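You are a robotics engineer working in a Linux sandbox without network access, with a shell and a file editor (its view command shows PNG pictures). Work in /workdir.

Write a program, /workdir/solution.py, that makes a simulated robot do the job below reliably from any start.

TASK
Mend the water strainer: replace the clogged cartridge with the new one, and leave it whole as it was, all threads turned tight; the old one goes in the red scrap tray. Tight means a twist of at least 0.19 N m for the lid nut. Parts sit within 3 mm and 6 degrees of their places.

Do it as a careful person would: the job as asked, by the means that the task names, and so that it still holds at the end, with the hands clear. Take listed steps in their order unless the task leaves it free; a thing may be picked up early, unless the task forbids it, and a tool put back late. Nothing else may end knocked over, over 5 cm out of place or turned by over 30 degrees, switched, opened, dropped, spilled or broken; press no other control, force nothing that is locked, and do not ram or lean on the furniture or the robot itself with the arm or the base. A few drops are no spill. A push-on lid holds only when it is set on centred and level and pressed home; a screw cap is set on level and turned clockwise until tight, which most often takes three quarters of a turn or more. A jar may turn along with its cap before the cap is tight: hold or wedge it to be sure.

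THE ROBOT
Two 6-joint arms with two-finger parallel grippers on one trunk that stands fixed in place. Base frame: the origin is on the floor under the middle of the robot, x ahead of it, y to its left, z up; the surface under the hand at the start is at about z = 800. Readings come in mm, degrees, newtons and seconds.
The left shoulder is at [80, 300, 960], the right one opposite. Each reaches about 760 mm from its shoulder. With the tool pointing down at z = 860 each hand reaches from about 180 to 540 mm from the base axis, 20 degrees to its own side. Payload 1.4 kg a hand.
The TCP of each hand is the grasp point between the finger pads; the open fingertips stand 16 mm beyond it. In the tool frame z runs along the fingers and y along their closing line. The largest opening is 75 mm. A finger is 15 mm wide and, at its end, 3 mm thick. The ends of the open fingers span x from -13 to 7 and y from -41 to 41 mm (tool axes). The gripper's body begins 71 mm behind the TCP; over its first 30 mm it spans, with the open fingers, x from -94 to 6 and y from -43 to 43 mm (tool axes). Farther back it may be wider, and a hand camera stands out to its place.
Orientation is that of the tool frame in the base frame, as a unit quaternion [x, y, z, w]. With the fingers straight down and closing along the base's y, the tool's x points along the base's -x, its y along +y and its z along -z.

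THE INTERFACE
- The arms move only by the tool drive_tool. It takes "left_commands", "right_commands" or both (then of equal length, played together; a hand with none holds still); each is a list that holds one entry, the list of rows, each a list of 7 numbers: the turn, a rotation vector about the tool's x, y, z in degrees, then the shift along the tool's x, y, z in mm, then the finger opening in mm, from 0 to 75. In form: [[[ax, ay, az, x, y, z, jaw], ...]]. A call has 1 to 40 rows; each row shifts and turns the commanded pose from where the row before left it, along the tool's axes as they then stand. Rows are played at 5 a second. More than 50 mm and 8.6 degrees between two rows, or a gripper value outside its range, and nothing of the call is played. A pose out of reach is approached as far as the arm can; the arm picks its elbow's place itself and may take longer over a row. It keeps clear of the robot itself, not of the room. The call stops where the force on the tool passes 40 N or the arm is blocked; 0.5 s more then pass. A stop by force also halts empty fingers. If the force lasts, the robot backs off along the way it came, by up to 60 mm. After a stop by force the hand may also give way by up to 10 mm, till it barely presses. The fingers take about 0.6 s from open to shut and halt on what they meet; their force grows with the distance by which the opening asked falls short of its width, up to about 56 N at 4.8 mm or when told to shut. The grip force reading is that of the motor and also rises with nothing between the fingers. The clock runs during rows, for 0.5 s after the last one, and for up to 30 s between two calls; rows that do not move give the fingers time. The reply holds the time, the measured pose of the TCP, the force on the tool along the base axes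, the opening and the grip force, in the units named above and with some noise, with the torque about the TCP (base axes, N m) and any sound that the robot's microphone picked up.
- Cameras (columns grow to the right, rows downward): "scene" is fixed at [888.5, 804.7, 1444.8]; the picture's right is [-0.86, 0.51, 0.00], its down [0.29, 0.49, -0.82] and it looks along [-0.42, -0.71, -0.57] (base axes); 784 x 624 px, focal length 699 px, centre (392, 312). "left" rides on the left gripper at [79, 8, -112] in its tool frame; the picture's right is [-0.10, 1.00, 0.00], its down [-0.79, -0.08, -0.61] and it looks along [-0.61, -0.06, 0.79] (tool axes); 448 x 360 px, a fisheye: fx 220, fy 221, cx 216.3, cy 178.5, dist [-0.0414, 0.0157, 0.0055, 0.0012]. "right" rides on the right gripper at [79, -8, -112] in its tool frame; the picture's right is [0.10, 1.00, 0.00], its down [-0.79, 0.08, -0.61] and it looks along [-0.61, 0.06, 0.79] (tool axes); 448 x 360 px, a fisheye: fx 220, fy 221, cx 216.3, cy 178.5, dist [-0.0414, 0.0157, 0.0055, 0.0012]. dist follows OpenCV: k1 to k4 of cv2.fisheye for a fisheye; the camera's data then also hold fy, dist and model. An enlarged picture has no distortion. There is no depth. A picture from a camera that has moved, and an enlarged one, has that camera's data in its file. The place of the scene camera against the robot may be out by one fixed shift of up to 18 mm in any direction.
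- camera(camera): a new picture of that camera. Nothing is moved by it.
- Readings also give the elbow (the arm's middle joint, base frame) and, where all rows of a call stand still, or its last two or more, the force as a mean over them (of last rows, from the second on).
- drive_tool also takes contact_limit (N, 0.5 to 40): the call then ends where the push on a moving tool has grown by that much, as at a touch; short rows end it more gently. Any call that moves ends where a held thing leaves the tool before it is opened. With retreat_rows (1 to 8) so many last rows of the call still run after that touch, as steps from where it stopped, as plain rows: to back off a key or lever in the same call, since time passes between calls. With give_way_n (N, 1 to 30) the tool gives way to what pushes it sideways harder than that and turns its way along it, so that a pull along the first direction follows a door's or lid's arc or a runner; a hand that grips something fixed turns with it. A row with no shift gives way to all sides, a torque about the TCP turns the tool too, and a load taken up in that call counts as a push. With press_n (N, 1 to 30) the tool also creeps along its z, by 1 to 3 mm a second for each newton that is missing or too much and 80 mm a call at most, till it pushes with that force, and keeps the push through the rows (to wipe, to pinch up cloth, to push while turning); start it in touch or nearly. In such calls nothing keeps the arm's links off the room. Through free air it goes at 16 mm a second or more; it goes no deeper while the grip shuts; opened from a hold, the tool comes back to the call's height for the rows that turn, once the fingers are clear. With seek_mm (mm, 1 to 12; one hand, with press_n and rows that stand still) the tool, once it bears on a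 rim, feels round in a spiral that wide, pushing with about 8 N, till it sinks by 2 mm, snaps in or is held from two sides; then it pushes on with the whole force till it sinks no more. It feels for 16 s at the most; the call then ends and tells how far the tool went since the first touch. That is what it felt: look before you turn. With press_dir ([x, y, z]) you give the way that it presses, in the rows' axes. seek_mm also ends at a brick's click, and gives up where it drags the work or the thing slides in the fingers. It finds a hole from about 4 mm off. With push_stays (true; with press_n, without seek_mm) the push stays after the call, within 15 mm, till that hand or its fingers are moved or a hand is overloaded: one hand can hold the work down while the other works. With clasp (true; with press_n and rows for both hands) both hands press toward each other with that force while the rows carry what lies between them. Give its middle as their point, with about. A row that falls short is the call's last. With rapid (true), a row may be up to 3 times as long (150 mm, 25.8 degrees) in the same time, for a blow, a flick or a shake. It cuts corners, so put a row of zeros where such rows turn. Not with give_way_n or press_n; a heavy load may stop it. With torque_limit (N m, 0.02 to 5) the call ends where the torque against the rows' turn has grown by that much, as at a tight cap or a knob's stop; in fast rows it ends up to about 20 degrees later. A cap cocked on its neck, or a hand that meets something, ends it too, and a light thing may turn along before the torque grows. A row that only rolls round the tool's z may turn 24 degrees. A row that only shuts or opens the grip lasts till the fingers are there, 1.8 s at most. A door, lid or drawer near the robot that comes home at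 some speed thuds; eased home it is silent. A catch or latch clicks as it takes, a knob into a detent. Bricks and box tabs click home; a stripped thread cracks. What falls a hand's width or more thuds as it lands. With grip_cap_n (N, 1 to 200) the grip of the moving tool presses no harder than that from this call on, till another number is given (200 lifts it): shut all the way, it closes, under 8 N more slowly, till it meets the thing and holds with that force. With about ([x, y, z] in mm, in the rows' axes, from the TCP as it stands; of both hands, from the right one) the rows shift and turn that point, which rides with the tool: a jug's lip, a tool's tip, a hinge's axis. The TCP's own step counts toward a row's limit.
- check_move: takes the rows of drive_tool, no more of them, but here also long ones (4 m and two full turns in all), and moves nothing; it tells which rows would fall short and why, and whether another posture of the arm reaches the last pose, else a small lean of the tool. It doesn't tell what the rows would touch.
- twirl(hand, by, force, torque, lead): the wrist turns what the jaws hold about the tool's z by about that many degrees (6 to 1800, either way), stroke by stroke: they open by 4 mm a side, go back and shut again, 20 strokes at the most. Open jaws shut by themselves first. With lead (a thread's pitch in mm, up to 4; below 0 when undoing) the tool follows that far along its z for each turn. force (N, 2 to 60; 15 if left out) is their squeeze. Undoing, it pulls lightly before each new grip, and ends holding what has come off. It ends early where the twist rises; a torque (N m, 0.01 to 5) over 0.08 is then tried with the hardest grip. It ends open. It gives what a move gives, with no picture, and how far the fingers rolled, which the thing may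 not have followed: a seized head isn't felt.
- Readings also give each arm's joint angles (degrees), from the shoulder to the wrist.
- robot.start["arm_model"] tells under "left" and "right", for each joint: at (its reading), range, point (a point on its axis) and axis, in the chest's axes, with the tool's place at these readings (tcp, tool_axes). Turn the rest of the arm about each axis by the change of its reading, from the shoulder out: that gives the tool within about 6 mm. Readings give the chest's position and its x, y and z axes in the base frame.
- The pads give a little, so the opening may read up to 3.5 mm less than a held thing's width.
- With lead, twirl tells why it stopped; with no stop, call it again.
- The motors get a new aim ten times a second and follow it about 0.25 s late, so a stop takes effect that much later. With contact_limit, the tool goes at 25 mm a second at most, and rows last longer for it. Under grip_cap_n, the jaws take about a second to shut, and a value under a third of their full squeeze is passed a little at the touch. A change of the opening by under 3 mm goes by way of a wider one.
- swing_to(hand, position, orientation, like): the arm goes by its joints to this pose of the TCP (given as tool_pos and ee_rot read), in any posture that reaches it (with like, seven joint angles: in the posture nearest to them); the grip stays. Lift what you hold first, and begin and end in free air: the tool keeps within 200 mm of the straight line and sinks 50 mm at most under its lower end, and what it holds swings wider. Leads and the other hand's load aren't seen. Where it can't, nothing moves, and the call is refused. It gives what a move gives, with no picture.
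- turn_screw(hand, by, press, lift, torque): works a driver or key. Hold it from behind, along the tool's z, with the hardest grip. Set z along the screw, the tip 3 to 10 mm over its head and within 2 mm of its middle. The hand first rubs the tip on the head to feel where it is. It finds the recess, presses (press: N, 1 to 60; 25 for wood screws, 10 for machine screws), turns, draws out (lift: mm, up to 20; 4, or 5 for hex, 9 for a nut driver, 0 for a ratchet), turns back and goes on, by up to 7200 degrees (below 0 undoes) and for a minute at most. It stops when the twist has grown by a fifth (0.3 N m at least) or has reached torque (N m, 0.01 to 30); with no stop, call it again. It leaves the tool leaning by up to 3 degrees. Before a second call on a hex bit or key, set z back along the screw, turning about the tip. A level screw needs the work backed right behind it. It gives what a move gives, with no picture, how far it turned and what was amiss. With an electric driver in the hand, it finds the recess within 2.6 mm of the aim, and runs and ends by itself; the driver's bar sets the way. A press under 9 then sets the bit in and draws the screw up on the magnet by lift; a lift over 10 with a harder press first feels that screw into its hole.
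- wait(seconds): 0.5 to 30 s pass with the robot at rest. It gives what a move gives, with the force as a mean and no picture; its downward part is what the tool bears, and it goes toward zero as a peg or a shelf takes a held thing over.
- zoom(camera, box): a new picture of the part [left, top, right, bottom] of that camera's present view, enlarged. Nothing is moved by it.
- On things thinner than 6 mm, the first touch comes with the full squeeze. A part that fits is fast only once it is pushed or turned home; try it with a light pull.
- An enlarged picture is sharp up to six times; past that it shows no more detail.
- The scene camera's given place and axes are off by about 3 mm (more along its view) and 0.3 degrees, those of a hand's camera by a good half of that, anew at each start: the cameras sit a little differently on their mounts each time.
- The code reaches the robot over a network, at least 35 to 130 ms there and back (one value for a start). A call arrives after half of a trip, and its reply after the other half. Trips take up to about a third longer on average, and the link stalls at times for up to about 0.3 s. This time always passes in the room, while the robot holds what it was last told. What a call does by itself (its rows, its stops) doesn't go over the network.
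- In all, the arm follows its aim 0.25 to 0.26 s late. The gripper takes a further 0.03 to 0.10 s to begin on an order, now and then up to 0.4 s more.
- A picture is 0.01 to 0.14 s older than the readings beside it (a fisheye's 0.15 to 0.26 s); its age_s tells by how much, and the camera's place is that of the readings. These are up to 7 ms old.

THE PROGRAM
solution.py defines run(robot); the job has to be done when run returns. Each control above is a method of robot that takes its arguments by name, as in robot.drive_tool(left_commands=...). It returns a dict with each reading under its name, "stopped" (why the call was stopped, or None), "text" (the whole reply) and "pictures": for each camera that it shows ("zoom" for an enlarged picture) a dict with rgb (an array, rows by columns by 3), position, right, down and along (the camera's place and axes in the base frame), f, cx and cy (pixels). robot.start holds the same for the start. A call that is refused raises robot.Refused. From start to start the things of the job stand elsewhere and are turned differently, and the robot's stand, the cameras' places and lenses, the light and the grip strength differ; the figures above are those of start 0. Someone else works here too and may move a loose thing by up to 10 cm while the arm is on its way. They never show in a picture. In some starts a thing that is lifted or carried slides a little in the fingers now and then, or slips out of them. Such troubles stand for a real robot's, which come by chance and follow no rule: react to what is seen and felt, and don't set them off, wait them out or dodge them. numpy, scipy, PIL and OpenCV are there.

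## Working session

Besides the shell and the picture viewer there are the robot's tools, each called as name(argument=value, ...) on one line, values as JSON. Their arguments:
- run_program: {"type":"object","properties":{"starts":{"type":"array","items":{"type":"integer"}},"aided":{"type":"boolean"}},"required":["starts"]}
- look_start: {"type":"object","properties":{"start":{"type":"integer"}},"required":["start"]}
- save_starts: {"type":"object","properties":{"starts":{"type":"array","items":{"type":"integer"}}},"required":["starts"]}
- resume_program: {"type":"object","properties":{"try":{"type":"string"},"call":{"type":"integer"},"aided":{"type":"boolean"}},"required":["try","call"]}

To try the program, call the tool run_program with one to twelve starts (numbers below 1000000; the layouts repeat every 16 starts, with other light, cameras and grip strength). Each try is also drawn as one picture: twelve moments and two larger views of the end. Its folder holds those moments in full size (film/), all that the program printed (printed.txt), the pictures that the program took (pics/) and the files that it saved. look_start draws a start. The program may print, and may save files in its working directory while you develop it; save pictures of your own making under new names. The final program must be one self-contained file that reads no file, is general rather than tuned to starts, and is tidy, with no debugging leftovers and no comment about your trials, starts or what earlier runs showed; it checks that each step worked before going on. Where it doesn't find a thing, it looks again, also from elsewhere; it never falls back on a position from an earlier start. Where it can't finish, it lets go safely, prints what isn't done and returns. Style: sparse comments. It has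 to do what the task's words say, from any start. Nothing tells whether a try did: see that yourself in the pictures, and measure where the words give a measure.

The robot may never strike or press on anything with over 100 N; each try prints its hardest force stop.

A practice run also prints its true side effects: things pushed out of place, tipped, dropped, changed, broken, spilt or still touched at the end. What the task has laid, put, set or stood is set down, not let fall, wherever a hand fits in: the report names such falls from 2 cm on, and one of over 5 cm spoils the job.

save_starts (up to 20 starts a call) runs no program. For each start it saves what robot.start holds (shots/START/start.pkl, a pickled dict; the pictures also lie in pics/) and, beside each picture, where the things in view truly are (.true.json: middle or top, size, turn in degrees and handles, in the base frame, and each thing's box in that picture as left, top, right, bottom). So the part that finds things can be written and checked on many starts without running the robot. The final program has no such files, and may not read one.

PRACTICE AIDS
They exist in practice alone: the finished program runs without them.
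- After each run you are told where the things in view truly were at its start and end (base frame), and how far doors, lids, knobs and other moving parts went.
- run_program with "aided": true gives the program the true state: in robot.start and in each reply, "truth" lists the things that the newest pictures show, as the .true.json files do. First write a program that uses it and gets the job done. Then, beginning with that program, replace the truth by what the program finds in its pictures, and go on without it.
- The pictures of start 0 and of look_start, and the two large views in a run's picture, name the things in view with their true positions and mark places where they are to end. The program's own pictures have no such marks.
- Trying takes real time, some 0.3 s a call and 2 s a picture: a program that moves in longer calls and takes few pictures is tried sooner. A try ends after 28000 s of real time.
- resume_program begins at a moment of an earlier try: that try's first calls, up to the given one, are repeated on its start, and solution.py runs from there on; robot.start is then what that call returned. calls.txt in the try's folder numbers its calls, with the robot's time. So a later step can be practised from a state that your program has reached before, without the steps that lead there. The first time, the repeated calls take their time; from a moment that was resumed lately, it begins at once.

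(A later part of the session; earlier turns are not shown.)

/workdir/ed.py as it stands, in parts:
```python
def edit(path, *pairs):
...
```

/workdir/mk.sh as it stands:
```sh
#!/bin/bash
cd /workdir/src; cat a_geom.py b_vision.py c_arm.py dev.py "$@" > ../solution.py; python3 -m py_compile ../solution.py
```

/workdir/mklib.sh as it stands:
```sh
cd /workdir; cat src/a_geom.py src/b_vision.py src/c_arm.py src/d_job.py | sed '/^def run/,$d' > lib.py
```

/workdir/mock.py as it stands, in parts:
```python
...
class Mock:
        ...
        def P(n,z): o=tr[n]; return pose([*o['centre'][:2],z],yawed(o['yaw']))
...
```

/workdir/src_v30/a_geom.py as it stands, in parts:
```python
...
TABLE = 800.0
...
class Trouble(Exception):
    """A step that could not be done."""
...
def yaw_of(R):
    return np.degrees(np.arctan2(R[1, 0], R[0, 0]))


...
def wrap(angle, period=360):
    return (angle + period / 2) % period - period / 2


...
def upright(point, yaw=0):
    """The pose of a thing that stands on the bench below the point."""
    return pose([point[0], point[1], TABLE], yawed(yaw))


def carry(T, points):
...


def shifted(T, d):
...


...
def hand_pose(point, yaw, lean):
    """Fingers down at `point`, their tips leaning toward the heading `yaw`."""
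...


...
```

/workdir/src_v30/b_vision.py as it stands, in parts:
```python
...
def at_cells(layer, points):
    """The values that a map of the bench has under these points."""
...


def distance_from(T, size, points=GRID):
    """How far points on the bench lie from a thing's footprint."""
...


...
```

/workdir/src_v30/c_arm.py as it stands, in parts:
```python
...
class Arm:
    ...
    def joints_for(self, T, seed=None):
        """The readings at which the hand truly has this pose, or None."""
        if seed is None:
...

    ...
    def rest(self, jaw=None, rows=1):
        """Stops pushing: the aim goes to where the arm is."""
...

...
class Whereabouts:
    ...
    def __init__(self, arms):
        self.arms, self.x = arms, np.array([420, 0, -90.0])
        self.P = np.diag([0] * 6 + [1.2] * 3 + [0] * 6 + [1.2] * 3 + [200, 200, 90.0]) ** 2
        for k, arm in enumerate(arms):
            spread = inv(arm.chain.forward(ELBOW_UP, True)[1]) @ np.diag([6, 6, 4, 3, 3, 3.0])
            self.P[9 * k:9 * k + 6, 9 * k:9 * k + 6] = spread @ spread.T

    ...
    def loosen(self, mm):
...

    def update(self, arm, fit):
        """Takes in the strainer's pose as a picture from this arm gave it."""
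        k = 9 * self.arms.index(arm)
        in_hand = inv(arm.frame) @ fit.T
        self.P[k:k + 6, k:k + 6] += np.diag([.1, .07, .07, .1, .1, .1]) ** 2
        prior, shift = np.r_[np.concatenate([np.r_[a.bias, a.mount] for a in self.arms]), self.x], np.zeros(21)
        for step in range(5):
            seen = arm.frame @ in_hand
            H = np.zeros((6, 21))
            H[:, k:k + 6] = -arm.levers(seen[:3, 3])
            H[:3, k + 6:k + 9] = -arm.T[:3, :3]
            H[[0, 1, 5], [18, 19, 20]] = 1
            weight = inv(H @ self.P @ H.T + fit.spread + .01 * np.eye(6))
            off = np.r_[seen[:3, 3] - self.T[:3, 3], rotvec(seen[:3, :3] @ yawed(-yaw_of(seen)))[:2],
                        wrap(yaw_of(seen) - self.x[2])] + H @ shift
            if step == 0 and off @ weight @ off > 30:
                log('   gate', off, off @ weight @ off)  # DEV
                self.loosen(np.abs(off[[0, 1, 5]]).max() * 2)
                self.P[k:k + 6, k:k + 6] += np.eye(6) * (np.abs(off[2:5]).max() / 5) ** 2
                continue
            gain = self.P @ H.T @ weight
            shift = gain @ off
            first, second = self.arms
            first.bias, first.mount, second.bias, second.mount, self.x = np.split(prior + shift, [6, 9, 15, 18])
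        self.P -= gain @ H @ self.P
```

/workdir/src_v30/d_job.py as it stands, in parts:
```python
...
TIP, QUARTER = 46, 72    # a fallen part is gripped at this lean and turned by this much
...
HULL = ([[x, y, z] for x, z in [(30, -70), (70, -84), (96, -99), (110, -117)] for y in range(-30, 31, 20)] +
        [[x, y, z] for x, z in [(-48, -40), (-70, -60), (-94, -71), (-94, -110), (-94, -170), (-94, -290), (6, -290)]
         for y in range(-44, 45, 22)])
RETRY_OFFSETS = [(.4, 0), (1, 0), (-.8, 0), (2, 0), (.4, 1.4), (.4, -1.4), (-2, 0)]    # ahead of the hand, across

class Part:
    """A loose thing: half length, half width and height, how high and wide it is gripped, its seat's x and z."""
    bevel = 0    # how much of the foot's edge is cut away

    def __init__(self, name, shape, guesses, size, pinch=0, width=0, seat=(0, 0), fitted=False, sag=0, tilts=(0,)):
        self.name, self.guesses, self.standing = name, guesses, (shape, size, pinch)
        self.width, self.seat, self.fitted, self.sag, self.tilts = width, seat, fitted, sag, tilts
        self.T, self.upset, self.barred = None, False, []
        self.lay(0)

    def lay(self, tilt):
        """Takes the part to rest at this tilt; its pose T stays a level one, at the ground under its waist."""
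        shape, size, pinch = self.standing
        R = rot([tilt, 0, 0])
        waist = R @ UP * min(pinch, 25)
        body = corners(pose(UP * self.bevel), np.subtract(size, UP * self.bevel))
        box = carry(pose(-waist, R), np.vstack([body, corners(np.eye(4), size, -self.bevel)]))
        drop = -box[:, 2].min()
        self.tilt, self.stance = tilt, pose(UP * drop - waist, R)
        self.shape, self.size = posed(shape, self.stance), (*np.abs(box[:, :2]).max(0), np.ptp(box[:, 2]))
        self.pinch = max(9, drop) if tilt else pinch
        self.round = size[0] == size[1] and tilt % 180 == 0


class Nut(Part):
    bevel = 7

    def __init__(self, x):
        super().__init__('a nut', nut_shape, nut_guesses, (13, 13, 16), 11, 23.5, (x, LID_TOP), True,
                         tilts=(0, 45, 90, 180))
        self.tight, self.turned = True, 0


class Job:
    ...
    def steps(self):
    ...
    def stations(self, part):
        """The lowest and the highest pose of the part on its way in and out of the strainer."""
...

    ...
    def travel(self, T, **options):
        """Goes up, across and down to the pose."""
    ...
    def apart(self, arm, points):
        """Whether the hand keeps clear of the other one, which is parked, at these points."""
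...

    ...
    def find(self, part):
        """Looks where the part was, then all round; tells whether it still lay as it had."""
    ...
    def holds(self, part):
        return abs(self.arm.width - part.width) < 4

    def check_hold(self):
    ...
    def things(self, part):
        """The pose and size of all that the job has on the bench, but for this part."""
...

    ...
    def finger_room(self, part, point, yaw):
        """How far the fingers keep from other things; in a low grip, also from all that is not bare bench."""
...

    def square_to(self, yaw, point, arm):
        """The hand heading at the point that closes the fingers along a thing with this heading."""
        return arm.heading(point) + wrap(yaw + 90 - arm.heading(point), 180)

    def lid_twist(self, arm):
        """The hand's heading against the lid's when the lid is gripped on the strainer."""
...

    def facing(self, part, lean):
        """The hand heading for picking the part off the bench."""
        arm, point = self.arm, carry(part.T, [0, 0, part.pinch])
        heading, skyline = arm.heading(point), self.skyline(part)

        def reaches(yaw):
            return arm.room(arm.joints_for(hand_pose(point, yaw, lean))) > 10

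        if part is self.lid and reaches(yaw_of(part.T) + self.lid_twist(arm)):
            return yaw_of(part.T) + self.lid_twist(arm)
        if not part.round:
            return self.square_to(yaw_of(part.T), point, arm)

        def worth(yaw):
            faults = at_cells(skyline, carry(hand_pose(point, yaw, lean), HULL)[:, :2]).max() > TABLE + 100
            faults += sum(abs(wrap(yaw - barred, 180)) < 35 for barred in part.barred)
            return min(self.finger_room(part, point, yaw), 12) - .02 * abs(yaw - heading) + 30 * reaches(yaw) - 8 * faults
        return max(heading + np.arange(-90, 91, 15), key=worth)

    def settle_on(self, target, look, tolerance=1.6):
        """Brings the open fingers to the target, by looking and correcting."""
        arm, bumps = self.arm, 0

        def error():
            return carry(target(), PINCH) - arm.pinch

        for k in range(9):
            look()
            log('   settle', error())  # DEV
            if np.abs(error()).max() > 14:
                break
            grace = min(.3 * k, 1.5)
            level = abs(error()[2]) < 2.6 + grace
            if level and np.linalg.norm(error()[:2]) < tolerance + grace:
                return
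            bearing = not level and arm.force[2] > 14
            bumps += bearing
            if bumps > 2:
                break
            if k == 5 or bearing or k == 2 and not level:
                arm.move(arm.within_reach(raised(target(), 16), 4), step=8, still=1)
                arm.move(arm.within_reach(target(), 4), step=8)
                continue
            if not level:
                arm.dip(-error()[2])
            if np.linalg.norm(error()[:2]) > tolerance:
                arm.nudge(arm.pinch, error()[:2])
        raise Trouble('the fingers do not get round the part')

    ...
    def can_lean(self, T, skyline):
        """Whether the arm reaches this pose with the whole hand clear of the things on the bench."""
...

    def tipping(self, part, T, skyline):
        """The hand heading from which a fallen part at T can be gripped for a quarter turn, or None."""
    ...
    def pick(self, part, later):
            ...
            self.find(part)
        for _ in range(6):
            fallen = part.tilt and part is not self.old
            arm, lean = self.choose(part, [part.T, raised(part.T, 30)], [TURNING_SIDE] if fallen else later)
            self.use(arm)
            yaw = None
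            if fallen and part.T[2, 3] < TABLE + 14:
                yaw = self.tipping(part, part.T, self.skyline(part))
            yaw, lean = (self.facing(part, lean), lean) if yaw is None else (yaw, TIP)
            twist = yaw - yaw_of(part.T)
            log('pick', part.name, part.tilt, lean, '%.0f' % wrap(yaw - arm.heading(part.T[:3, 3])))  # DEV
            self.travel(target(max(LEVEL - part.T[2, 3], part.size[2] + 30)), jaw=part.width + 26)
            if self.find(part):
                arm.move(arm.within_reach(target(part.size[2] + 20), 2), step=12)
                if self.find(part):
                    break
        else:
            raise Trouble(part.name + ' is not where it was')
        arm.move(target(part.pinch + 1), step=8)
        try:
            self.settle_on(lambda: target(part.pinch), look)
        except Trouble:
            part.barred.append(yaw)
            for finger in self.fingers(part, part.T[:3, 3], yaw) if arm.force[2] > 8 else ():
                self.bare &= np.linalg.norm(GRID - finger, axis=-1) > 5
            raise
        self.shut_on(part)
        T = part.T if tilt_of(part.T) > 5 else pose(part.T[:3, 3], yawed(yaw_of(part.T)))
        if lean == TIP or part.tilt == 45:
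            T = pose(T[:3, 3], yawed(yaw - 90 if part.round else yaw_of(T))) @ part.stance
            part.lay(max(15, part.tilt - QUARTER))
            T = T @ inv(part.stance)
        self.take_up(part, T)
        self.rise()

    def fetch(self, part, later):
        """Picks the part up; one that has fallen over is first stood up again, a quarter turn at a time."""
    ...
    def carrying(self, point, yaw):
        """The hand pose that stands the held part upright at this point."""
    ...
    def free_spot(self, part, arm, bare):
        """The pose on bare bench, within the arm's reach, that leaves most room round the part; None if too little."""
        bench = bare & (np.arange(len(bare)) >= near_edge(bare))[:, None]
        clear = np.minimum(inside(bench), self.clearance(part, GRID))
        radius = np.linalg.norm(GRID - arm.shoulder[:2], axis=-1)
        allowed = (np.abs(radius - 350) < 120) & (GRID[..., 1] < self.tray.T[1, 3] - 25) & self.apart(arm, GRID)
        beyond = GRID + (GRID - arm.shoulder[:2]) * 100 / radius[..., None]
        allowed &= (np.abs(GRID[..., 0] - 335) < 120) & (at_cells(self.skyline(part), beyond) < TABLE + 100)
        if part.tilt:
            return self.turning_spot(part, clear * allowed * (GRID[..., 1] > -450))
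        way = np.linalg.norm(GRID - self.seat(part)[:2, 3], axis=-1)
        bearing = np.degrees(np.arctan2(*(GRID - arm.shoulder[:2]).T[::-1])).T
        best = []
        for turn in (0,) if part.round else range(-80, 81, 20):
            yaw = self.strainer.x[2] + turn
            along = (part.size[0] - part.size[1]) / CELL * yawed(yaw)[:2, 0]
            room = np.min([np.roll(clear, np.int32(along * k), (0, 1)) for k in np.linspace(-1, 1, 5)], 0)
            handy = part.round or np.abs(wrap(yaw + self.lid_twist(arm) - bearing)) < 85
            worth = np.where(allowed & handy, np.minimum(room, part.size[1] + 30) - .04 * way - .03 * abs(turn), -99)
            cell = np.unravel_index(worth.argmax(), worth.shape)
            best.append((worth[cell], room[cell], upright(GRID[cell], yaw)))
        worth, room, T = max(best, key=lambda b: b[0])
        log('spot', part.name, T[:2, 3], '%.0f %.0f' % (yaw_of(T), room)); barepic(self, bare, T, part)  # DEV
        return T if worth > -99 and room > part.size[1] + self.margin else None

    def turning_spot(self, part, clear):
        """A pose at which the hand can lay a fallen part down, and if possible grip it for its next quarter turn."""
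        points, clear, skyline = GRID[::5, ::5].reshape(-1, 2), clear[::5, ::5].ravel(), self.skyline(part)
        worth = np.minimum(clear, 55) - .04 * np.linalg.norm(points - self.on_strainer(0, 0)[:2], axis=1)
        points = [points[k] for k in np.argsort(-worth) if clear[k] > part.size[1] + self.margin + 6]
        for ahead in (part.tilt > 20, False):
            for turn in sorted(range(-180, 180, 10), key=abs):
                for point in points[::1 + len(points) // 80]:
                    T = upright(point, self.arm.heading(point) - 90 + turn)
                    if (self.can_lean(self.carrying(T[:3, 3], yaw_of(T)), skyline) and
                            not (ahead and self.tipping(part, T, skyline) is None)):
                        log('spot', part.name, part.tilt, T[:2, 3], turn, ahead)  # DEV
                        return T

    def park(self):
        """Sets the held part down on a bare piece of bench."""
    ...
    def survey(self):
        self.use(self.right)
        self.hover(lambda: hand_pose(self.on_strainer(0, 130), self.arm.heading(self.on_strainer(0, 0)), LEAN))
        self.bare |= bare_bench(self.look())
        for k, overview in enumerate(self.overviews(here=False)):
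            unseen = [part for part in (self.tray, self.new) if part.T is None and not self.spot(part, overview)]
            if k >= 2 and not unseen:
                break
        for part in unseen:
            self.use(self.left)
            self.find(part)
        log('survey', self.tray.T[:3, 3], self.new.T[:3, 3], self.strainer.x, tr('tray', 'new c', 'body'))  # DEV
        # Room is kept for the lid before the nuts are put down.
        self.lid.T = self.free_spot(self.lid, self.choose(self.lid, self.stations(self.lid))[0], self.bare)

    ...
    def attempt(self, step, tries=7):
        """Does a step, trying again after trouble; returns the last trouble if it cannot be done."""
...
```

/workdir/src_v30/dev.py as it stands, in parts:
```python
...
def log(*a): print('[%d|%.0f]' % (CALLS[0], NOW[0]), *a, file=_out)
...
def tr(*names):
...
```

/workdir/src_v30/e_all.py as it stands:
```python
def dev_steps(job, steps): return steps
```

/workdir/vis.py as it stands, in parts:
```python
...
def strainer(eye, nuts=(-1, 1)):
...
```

```bash
cd /workdir; cat mock.py | cut -c1-220
```

```text
import sys, os, importlib.util, numpy as np, cv2
from tools import truth, start
N=int(sys.argv[1]); os.makedirs('/tmp/mock/%d'%N,exist_ok=True); os.chdir('/tmp/mock/%d'%N); os.system('rm -rf dbg')
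spec=importlib.util.spec_from_file_location('sol',os.environ.get('SOL','/workdir/solution.py')); S=importlib.util.module_from_spec(spec); spec.loader.exec_module(S)
from scipy.spatial.transform import Rotation
globals().update({k:v for k,v in S.__dict__.items() if not k.startswith('__') and k not in('start','truth')})
rng=np.random.default_rng(N)
if len(sys.argv)<3: S.shot=lambda *a:None
class Mock:
    class Refused(Exception): pass
    def __init__(s):
        s.start=start(N); s.t=0; tr={o['name']:o for o in truth(N)+truth((N+16)%32)}; s.tr=tr; tr.setdefault('scrap tray',dict(centre=[405,155],yaw=-90))
        def P(n,z): o=tr[n]; return pose([*o['centre'][:2],z],yawed(o['yaw']))
        s.B=P('strainer body',800); s.tray=P('scrap tray',800); s.board=P('spares board',800) if 'spares board' in tr else pose([400,-400,800])
        s.parts={'lid':raised(s.B,42),'old':raised(s.B,8),'new':P('new cartridge',800),1:s.B@pose([56,0,50]),-1:s.B@pose([-56,0,50])}
        s.thread={1:[1,0.],-1:[-1,0.]}
        s.A={}
        for side in('left','right'):
            a=Arm(s,side); a.cmd=a.read.copy(); a.bias=rng.normal(0,1,6)*[.7,.7,1,2,2,2]; a.part=None; a.cam=dict(s.start['pictures'][side]); a.cam0=a.read.copy(); a.cap=200; a.tz=0; s.A[side]=a
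        s.worst=99; n=int(os.environ.get('SLIP',0)); s.slips={k:n for k in s.parts}; s.moves=dict(s.slips)
    def support(s,k,T):
        p=carry(inv(s.B),T[:3,3])
        if k in(1,-1) and abs(abs(p[0])-56)<14 and abs(p[1])<14: return 854 if np.hypot(abs(p[0])-56,p[1])<3 else 861
        if k=='lid' and np.hypot(*p[:2])<20: return 842 if np.hypot(*p[:2])<4 else 861
        if k in('new','old') and np.hypot(*p[:2])<20: return 808 if np.hypot(*p[:2])<4 or p[2]<35 else 842
        return 804 if np.linalg.norm(T[:2,3]-s.tray[:2,3])<50 else 800
    def reply(s):
        r={'t':s.t,'stopped':None,'text':''}
        for side,a in s.A.items():
            T=a.chain.forward(a.q); r.update({side+'_tool_pos':T[:3,3],side+'_ee_rot':Rotation.from_matrix(T[:3,:3]).as_quat(),side+'_joint angles':list(np.insert(a.q,2,0)),side+'_grip_width':a.width,side+'_ft_force':[0,
        return r
    def swing_to(s,hand,position,orientation,like=None):
        s.A[hand].cmd=pose(position,Rotation.from_quat(orientation).as_matrix()); return s.reply()
    def drive_tool(s,rapid=False,grip_cap_n=None,torque_limit=None,**k):
        (key,(rows,)),=k.items(); a=s.A[key.split('_')[0]]; assert len(rows)<=40; a.cap=grip_cap_n or a.cap; text=''
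        W={'lid':(18,43.8),'old':(45,31),'new':(45,31),1:(11,23.5),-1:(11,23.5)}
        for r in rows:
            assert 0<=r[6]<=75 and np.linalg.norm(r[3:6])<=50*(1+2*rapid) and np.linalg.norm(r[:3])<=8.6*(1+2*rapid)
            a.cmd=a.cmd@pose(r[3:6],rot(r[:3])); aim=a.chain.inverse(a.cmd,a.q); s.t+=.2
            if aim is None or (aim<a.chain.low).any() or (aim>a.chain.high).any(): print('OUT OF REACH',aim); text='out of reach'; continue
            before=a.T; q0=a.q; a.q=np.clip(a.q,aim-FRICTION*1.1,aim+FRICTION*1.1); a.tz=0
            if a.part is not None and r[6]>W[a.part][1]:
                T=s.parts[a.part]; k=a.part
                if k not in s.thread:
                    z=s.support(k,T); p=carry(inv(s.B),T[:3,3])
                    if T[2,3]-z>4: print('FALL',k,T[2,3]-z)
                    s.parts[k]=pose([*T[:2,3],z],yawed(yaw_of(T)))
                    if z==854: s.thread[k]=[np.sign(p[0]),1440.]; s.parts[k]=s.B@pose([56*np.sign(p[0]),0,54])
                    if z in(842,808): s.parts[k]=raised(s.B,z-800)
                a.part=None
            if a.part is None and r[6]==0:
                for k,T in s.parts.items():
                    if np.linalg.norm(carry(T,[0,0,W[k][0]])-a.pinch)<6.5 and not(k in('old','new') and np.linalg.norm(gap(s.parts['lid'],raised(s.B,42))[:3])<5): a.part=k; a.grip=inv(a.T)@T
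            a.width=r[6] if a.part is None else W[a.part][1]
            k=a.part
            if k in s.thread:
                th=s.thread[k]; d=wrap(yaw_of(a.T)-yaw_of(before)); lim=-10-(min(a.cap,56)/56*.6)/.02; th[1]=min(max(th[1]+d,min(lim,th[1])),1440)
                if d<=.05: a.tz=.06+max(0,-10-th[1])*.02
                s.parts[k]=s.B@pose([56*th[0],0,50+max(0,th[1])/360])
                if a.pinch[2]-(s.parts[k][2,3]+12)>4:
                    if th[1]>=1440: del s.thread[k]; a.grip=inv(before)@pose(s.parts[k][:3,3])
                    else: a.q[1:3]=q0[1:3]
                elif a.pinch[2]<s.parts[k][2,3]+9: a.q[1:3]=q0[1:3]
            elif k is not None:
                for _ in range(2):
                    T=a.T@a.grip; z=s.support(k,T)
                    if T[2,3]<z: a.q[1]+=(z-T[2,3])/a.levers(T[:3,3])[2,1]
                s.parts[k]=a.T@a.grip
            if a.part is not None and a.part not in s.thread and s.slips.get(a.part,0)>0 and rng.random()<.06:
                k=a.part; T=s.parts[k]; p=carry(inv(s.B),T[:3,3])
                if T[2,3]>830 and (abs(p[0])>150 or abs(p[1])>70) and (k=='old' or np.linalg.norm(T[:2,3]-s.tray[:2,3])>110):
                    s.slips[k]-=1; s.parts[k]=pose([*(T[:2,3]+rng.normal(0,10,2)),s.support(k,T)],yawed(yaw_of(T)+rng.normal(0,15))); a.part=None; a.width=0; print('SLIP',k,S.CALLS[0])
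                    a.cmd=a.chain.forward(a.q); r=s.reply(); r['stopped']='left the tool'; return r
            for k,T in s.parts.items():
                if s.moves.get(k,0)>0 and a.part is None and T[2,3]<803 and np.linalg.norm(T[:2,3]-a.pinch[:2])<120 and rng.random()<.02:
                    S2=shifted(T,[*rng.uniform(-70,70,2),0]); p=carry(inv(s.B),S2[:3,3]); m=60*(k=='lid')
                    if S2[0,3]>250+m and(abs(p[0])>120+m or abs(p[1])>50+m) and np.linalg.norm(S2[:2,3]-s.tray[:2,3])>100+m and all(np.linalg.norm(S2[:2,3]-O[:2,3])>40+60*('lid' in(k,j)) for j,O in s.parts.items() if j!=
                        s.moves[k]-=1; s.parts[k]=S2; print('MOVE',k,S.CALLS[0])
            if a.side=='left':
                H=carry(a.T,[[x,y,z] for x,y,z in[(0,41,16),(0,-41,16),(-94,70,-71),(-94,-70,-71),(6,70,-71),(6,-70,-71),(100,25,-112),(100,-25,-112),(-140,0,-230)]])
                L=s.tr.get('strainer leaflet')
                if L and s.t>12:
                    d=np.max([s.tray[1,3]+78-H[:,1],L['centre'][0]-96+np.maximum(H[:,2]-800,0)*.505-H[:,0],H[:,2]-1065],0).min(); s.worst=min(s.worst,d)
        s.t+=.6; r=s.reply(); r['text']=text; return r
    def picture(s,side,box=None):
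        a=s.A[side]; c=dict(a.cam); M=a.chain.forward(a.q)@inv(a.cam0); ax=np.array([c['right'],c['down'],c['along']])@M[:3,:3].T; c['position']=carry(M,c['position'])
        size=(360,448)
        if box is not None:
            u=(np.array([box[0]+box[2],box[1]+box[3]])/2-[c['cx'],c['cy']])/c['f']; t=np.linalg.norm(u)+1e-9
            d=np.r_[u/t*np.sin(t),np.cos(t)]@ax; r=np.cross(ax[1],d); r/=np.linalg.norm(r); ax=np.array([r,np.cross(d,r),d])
            size=(500,500); f=250/np.tan((box[2]-box[0])/2/c['f']); c=dict(position=c['position'],f=f,cx=250,cy=250)
        c['right'],c['down'],c['along']=ax; c['rgb']=np.zeros((*size,3),np.uint8)
        v=View(c,a.T@inv(a.chain.forward(a.q))); im=np.full((*size,3),(170,165,155),np.uint8)
        def poly(P,col,hull=True):
            if ((P-v.eye)@v.axes[2]).min()<5 and hull: return
            P=P[(P-v.eye)@v.axes[2]>5]
            if len(P)<3: return
            u=np.int32(np.clip(v.project(P)-.5,-2e4,2e4)*16); cv2.fillPoly(im,[cv2.convexHull(u) if hull else u],col,cv2.LINE_AA,4)
        def prism(T,sol,side,top):
            a_,b_=(carry(T,outline(sol,z,1.5)[0]) for z in sol[5:7]); poly(np.vstack([a_,b_]),side); poly(b_,top)
        for x in range(235,800,95):
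            for y in range(-700,600,100): poly(carry(pose([x+47.5,y,800]),outline((0,0,48.5,51,.1,0,0),0,20)[0]),(45,55,95),False)
        prism(s.board,(0,0,100,85,8,0,6),(90,90,90),(150,150,150)); prism(s.tray,(0,0,60,60,9,0,30),(170,30,30),(200,40,40))
        prism(s.B,BODY,(110,85,20),(210,165,45))
        def studs(z):
            for e in(1,-1): prism(s.B,disc(56*e,3,z,61),(220,220,225),(150,150,160))
        studs(42)
        def key(k): return s.parts[k][2,3]+{'old':-30,'new':-30}.get(k,0)*(s.parts[k][2,3]<842)
        for k in sorted(s.parts,key=key):
            T=s.parts[k]
            if k=='lid':
                prism(T,lid_solids(0)[0],(75,75,85),(175,175,180))
                for e in(1,-1): prism(T,disc(56*e,3.7,7.8,7.8),(30,30,30),(30,30,30))
                prism(T,lid_solids(0)[1],(110,110,115),(200,200,205))
            elif k in(1,-1):
                prism(T,knurl(0,0),(15,15,17),(70,70,72)); prism(T,disc(0,11.2,16,16),(38,38,42),(38,38,42)); prism(T,disc(0,3.2,15.06,15.06),(5,5,5),(5,5,5))
            else:
                z=max(2,842-T[2,3]) if np.linalg.norm(T[:2,3]-s.B[:2,3])<6 else 2
                prism(T,disc(0,15.7,z,49.5),*([(100,58,30),(190,125,80)] if k=='old' else[(195,190,185),(250,250,250)]))
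        c['rgb']=np.clip(im+rng.normal(0,1.5,im.shape),0,255).astype(np.uint8); s.t+=.1
        return {'t':s.t,'pictures':{'zoom' if box else side:c}}
    def camera(s,camera): return s.picture(camera)
    def zoom(s,camera,box):
        assert 0<=box[0]<box[2]<=448 and 0<=box[1]<box[3]<=360, box
        return s.picture(camera,box)
m=Mock(); S.run(m)
print(N,'t %.0f'%m.t,'calls',S.CALLS[0],'leaflet %.0f'%m.worst,m.thread,{k:np.round(carry(inv(m.B if k!='old' else m.tray),T[:3,3])).tolist() for k,T in m.parts.items()},'troubles',open('out.txt').read().count('TROUBLE')
```

```bash
cd /workdir; python3 - <<'E'
from ed import edit
edit('c_arm.py',
"        self.arms, self.x = arms, np.array([420, 0, -90.0])\n",
"        self.arms, self.x, self.witness = arms, np.array([420, 0, -90.0]), None\n",
"    def update(self, arm, fit):",
'''    def pin(self):
        """Makes the strainer's present place the datum, so that a map of the bench stays true for both arms."""
        self.P -= self.P[:, 18:] @ np.linalg.solve(self.P[18:, 18:], self.P[18:])
        self.pinned = True

    def update(self, arm, fit):''',
("                self.loosen(np.abs(off[[0, 1, 5]]).max() * 2)", "                continue"),
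'''                slid = np.abs(off[[0, 1, 5]]).max()
                moved = not self.pinned or arm is self.witness and slid > 12 + abs(off[2])
                self.loosen(2 * slid * moved)
                self.P[k:k + 6, k:k + 6] += np.eye(6) * (np.abs(off[2:5] if moved else off).max() / 5) ** 2
''',
"        self.P -= gain @ H @ self.P\n", "        self.P -= gain @ H @ self.P\n        self.witness = arm\n",
"        self.arms, self.x, self.witness = arms, np.array([420, 0, -90.0]), None\n",
"        self.arms, self.x = arms, np.array([420, 0, -90.0])\n        self.pinned, self.witness = False, None\n")
edit('d_job.py',
"RETRY_OFFSETS =",
"""FINGERS = [[x, y, z] for x, z, wide in [(-16, -2, 34), (-25, -20, 39), (-36, -30, 44), (8, -20, 39)]
           for y in (-wide, -25, 25, wide)]
SIGHT_LINE = [[x, y, 10 - 1.55 * x] for x in (15, 30, 45, 60) for y in (-6, 6)]
RETRY_OFFSETS =""",
"    bevel = 0    # how much of the foot's edge is cut away\n",
"    bevel = 0     # how much of the foot's edge is cut away\n    narrow = 0    # how much narrower it may be in the fingers when it has fallen over\n",
"    bevel = 7\n", "    bevel, narrow = 7, 8\n",
"        return abs(self.arm.width - part.width) < 4\n",
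"        return -4 - part.narrow * (part.tilt > 0) < self.arm.width - part.width < 4\n",
"    def square_to(self, yaw, point, arm):",
'''    def hand_room(self, part, T):
        """How far a hand at this pose, and its camera's line of sight, keep beside or above the other things."""
        points = carry(T, FINGERS + HULL + SIGHT_LINE)
        return min(np.maximum(distance_from(S, np.subtract(size[:2], 10), points[:, :2]) - 10,
                              points[:, 2] - TABLE - size[2]).min() for S, size in self.things(part))

    def square_to(self, yaw, point, arm):''',
("    def facing(self, part, lean):", "    def settle_on("),
'''    def facing(self, part, least):
        """The hand's heading and lean for picking the part up; one in a tight place is gripped as there is room."""
        arm, point = self.arm, carry(part.T, [0, 0, part.pinch])
        heading, skyline = arm.heading(point), self.skyline(part)
        usual = heading if part.round else self.square_to(yaw_of(part.T), point, arm)
        wary = bool(part.upset or part.barred) and part.T[2, 3] < TABLE + 14

        def reaches(yaw, lean=least):
            return arm.room(arm.joints_for(hand_pose(point, yaw, lean))) > 10

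        if part is self.lid and reaches(yaw_of(part.T) + self.lid_twist(arm)):
            return yaw_of(part.T) + self.lid_twist(arm), least
        if not (part.round or part.narrow):
            return usual, least

        def worth(way):
            yaw, lean = way
            T = hand_pose(point, yaw, lean)
            faults = at_cells(skyline, carry(T, HULL)[:, :2]).max() > TABLE + 100
            faults += sum(abs(wrap(yaw - barred, 180)) < 35 for barred in part.barred)
            faults += .5 * (not part.round and abs(wrap(yaw - usual, 180)) > 1)
            room = min(self.finger_room(part, point, yaw), 12) + 1.5 * wary * min(self.hand_room(part, T), 4)
            return room - .02 * abs(yaw - heading) - .1 * lean + 30 * reaches(yaw, lean) - 8 * faults
        yaws = [yaw for yaw in usual + np.arange(-180, 181, 15) if abs(yaw - heading) < 91]
        return max([(yaw, lean) for yaw in yaws for lean in {least, max(least, 25 * wary)}], key=worth)

''',
"            yaw, lean = (self.facing(part, lean), lean) if yaw is None else (yaw, TIP)\n",
"            yaw, lean = self.facing(part, lean) if yaw is None else (yaw, TIP)\n",
"""                if self.find(part):
                    break
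        else:""", """                if self.find(part):
                    break
                part.barred.append(yaw)
        else:""",
"        if lean == TIP or part.tilt == 45:\n",
"        if lean == TIP or part.tilt == 45 and abs(wrap(twist - 90, 180)) < 1:\n",
("        for ahead in (part.tilt > 20, False):", "                        log('spot'"),
'''        scatter = [[0, 0, 0], [6, 0, 0], [-6, 0, 0], [0, 6, 0], [0, -6, 0]]
        for landings in (scatter, scatter[:1], []) if part.tilt > 20 else [[]]:
            for turn in sorted(range(-180, 180, 10), key=abs):
                for point in points[::1 + len(points) // 80]:
                    T = upright(point, self.arm.heading(point) - 90 + turn)
                    if (self.can_lean(self.carrying(T[:3, 3], yaw_of(T)), skyline) and
                            all(self.tipping(part, shifted(T, d), skyline) is not None for d in landings)):
''',
"turn, ahead)  # DEV", "turn, len(landings))  # DEV",
"        # Room is kept for the lid", "        self.strainer.pin()\n        # Room is kept for the lid")
E
grep -n "def wrap" -A4 src/a_geom.py; grep -n "def shifted" -A3 src/a_geom.py; sed -n '/def survey/,/def take_off_nut/p' src/d_job.py; ./mk.sh d_job.py e_all.py; (for n in 7 12; do python3 mock.py $n & done; SLIP=1 python3 mock.py 9; wait) 2>&1 | cut -c1-260
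```

```text
36:def wrap(angle, period=360):
37-    return (angle + period / 2) % period - period / 2
38-
39-
40-def pose(p=(0, 0, 0), R=np.eye(3)):
55:def shifted(T, d):
56-    return pose(T[:3, 3] + d, T[:3, :3])
57-
58-
    def survey(self):
        self.use(self.right)
        self.hover(lambda: hand_pose(self.on_strainer(0, 130), self.arm.heading(self.on_strainer(0, 0)), LEAN))
        self.bare |= bare_bench(self.look())
        for k, overview in enumerate(self.overviews(here=False)):
            unseen = [part for part in (self.tray, self.new) if part.T is None and not self.spot(part, overview)]
            if k >= 2 and not unseen:
                break
        for part in unseen:
            self.use(self.left)
            self.find(part)
        log('survey', self.tray.T[:3, 3], self.new.T[:3, 3], self.strainer.x, tr('tray', 'new c', 'body'))  # DEV
        self.strainer.pin()
        # Room is kept for the lid before the nuts are put down.
        self.lid.T = self.free_spot(self.lid, self.choose(self.lid, self.stations(self.lid))[0], self.bare)

    def take_off_nut(self, nut):
A nut is down on the lid, tight at 0.37 N m.
A nut is down on the lid, tight at 0.37 N m.
The strainer is mended.
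12 t 670 calls 426 leaflet 99 {-1: [np.float64(-1.0), np.float64(-28.44912356757291)], 1: [np.float64(1.0), np.float64(-28.38397327642707)]} {'lid': [0.0, -0.0, 42.0], 'old': [14.0, -2.0, 4.0], 'new': [0.0, -0.0, 8.0], 1: [56.0, -0.0, 50.0], -1: [-56.0, 0.0, 5
A nut is down on the lid, tight at 0.37 N m.
A nut is down on the lid, tight at 0.37 N m.
The strainer is mended.
7 t 679 calls 431 leaflet 99 {-1: [np.float64(-1.0), np.float64(-28.327084023541374)], 1: [np.float64(1.0), np.float64(-28.425645600014036)]} {'lid': [-0.0, 0.0, 42.0], 'old': [13.0, -1.0, 4.0], 'new': [-0.0, 0.0, 8.0], 1: [56.0, 0.0, 50.0], -1: [-56.0, -0.0, 
SLIP -1 132
SLIP lid 148
MOVE new 184
MOVE 1 267
A nut is down on the lid, tight at 0.37 N m.
A nut is down on the lid, tight at 0.37 N m.
The strainer is mended.
9 t 640 calls 417 leaflet 19 {-1: [np.float64(-1.0), np.float64(-28.418950690484593)], 1: [np.float64(1.0), np.float64(-28.44720785673144)]} {'lid': [0.0, 0.0, 42.0], 'old': [13.0, -1.0, 4.0], 'new': [0.0, 0.0, 8.0], 1: [56.0, 0.0, 50.0], -1: [-56.0, 0.0, 50.0
```

```bash
cd /workdir; python3 - <<'E'
from ed import edit
edit('d_job.py', "        self.strainer.pin()\n", "",
"self.stations(self.lid))[0], self.bare)\n", "self.stations(self.lid))[0], self.bare)\n        self.strainer.pin()\n")
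E
cat > src/e_x8.py <<'E'

class Overtime(BaseException): pass
def dev_steps(job, steps):
    rng = np.random.default_rng(int(abs(job.right.read[0, 3]) * 100) + 1)
    nut, limit, gone = job.nuts[0], [1e9], []
    look = job.look
    def timed(*a):
        if NOW[0] > limit[0]: limit[0] = 1e9; raise Overtime()
        return look(*a)
    job.look = timed
    def let_fall():
        arm = job.arm
        for _ in range(200):
            if rng.random() < .7: p = carry(job.strainer.T, [rng.uniform(-70, 70), rng.choice([-1, 1]) * rng.uniform(42, 62), 88])
            else: p = carry(job.new.T, [*rng.uniform(-70, 70, 2), 88])
            T = hand_pose(p, arm.heading(p) + rng.uniform(-60, 60), rng.uniform(15, 45))
            if p[0] > 320 and np.linalg.norm(p[:2] - job.new.T[:2, 3]) > 50 and arm.room(arm.joints_for(T)) > 10 and job.apart(arm, p): break
        job.travel(T)
        arm.rest(70, 3); arm.rest(rows=5)
        raise Trouble('let fall')
    def trial():
        done = []
        def both():
            if not done:
                done.append(1); job.fetch(nut, job.stations(nut)); let_fall()
            job.fetch(nut, job.stations(nut)); job.park(); job.find(nut)
        if gone or NOW[0] > 750: return
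        t = NOW[0]; limit[0] = t + 400
        try: trouble = job.attempt(both, 6)
        except Overtime: trouble = 'overtime'
        limit[0] = 1e9
        log('FAILED' if trouble else 'RESTORED', nut.tilt, '%.0f s' % (NOW[0] - t), tr('nuts'))
        if trouble: gone.append(1)
    return steps[:3] + [('drop', trial)] * 4
E
./mk.sh d_job.py e_x8.py; timeout 500 python3 mock.py 3 2>&1 | tail -3 | cut -c1-200; grep "TROUBLE\|RESTORED\|FAILED\|pick" /tmp/mock/3/out.txt | cut -c1-140 | head -20
```

```text
FALL 1 77.76886143048057
The strainer is mended.
3 t 315 calls 234 leaflet 99 {-1: [-1, 0.0]} {'lid': [-0.0, 0.0, 42.0], 'old': [181.0, 12.0, 8.0], 'new': [182.0, 79.0, 0.0], 1: [121.0, -81.0, 0.0], -1: [-56.0, 0.0, 50.0]} troubles 5
[83|137] pick a nut 0 10 0
[96|153] TROUBLE Trouble('let fall') let_fall:1918 < both:1923
[102|157] pick a nut 0 10 -60
[108|165] TROUBLE Trouble('a nut is not where it was') look:1412 < settle_on:1338 < pick:1437 < fetch:1456 < both:1924
[114|171] pick a nut 0 10 0
[133|195] RESTORED 0 58 s 
[133|195] pick a nut 0 10 -0
[146|212] TROUBLE Trouble('let fall') let_fall:1918 < both:1923
[149|213] pick a nut 0 20 15
[168|236] RESTORED 0 41 s 
[168|236] pick a nut 0 10 -0
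[181|253] TROUBLE Trouble('let fall') let_fall:1918 < both:1923
[184|254] pick a nut 0 25 -45
[201|275] RESTORED 0 38 s 
[201|275] pick a nut 0 10 0
[212|290] TROUBLE Trouble('let fall') let_fall:1918 < both:1923
[215|291] pick a nut 0 25 -30
[232|312] RESTORED 0 37 s 
```

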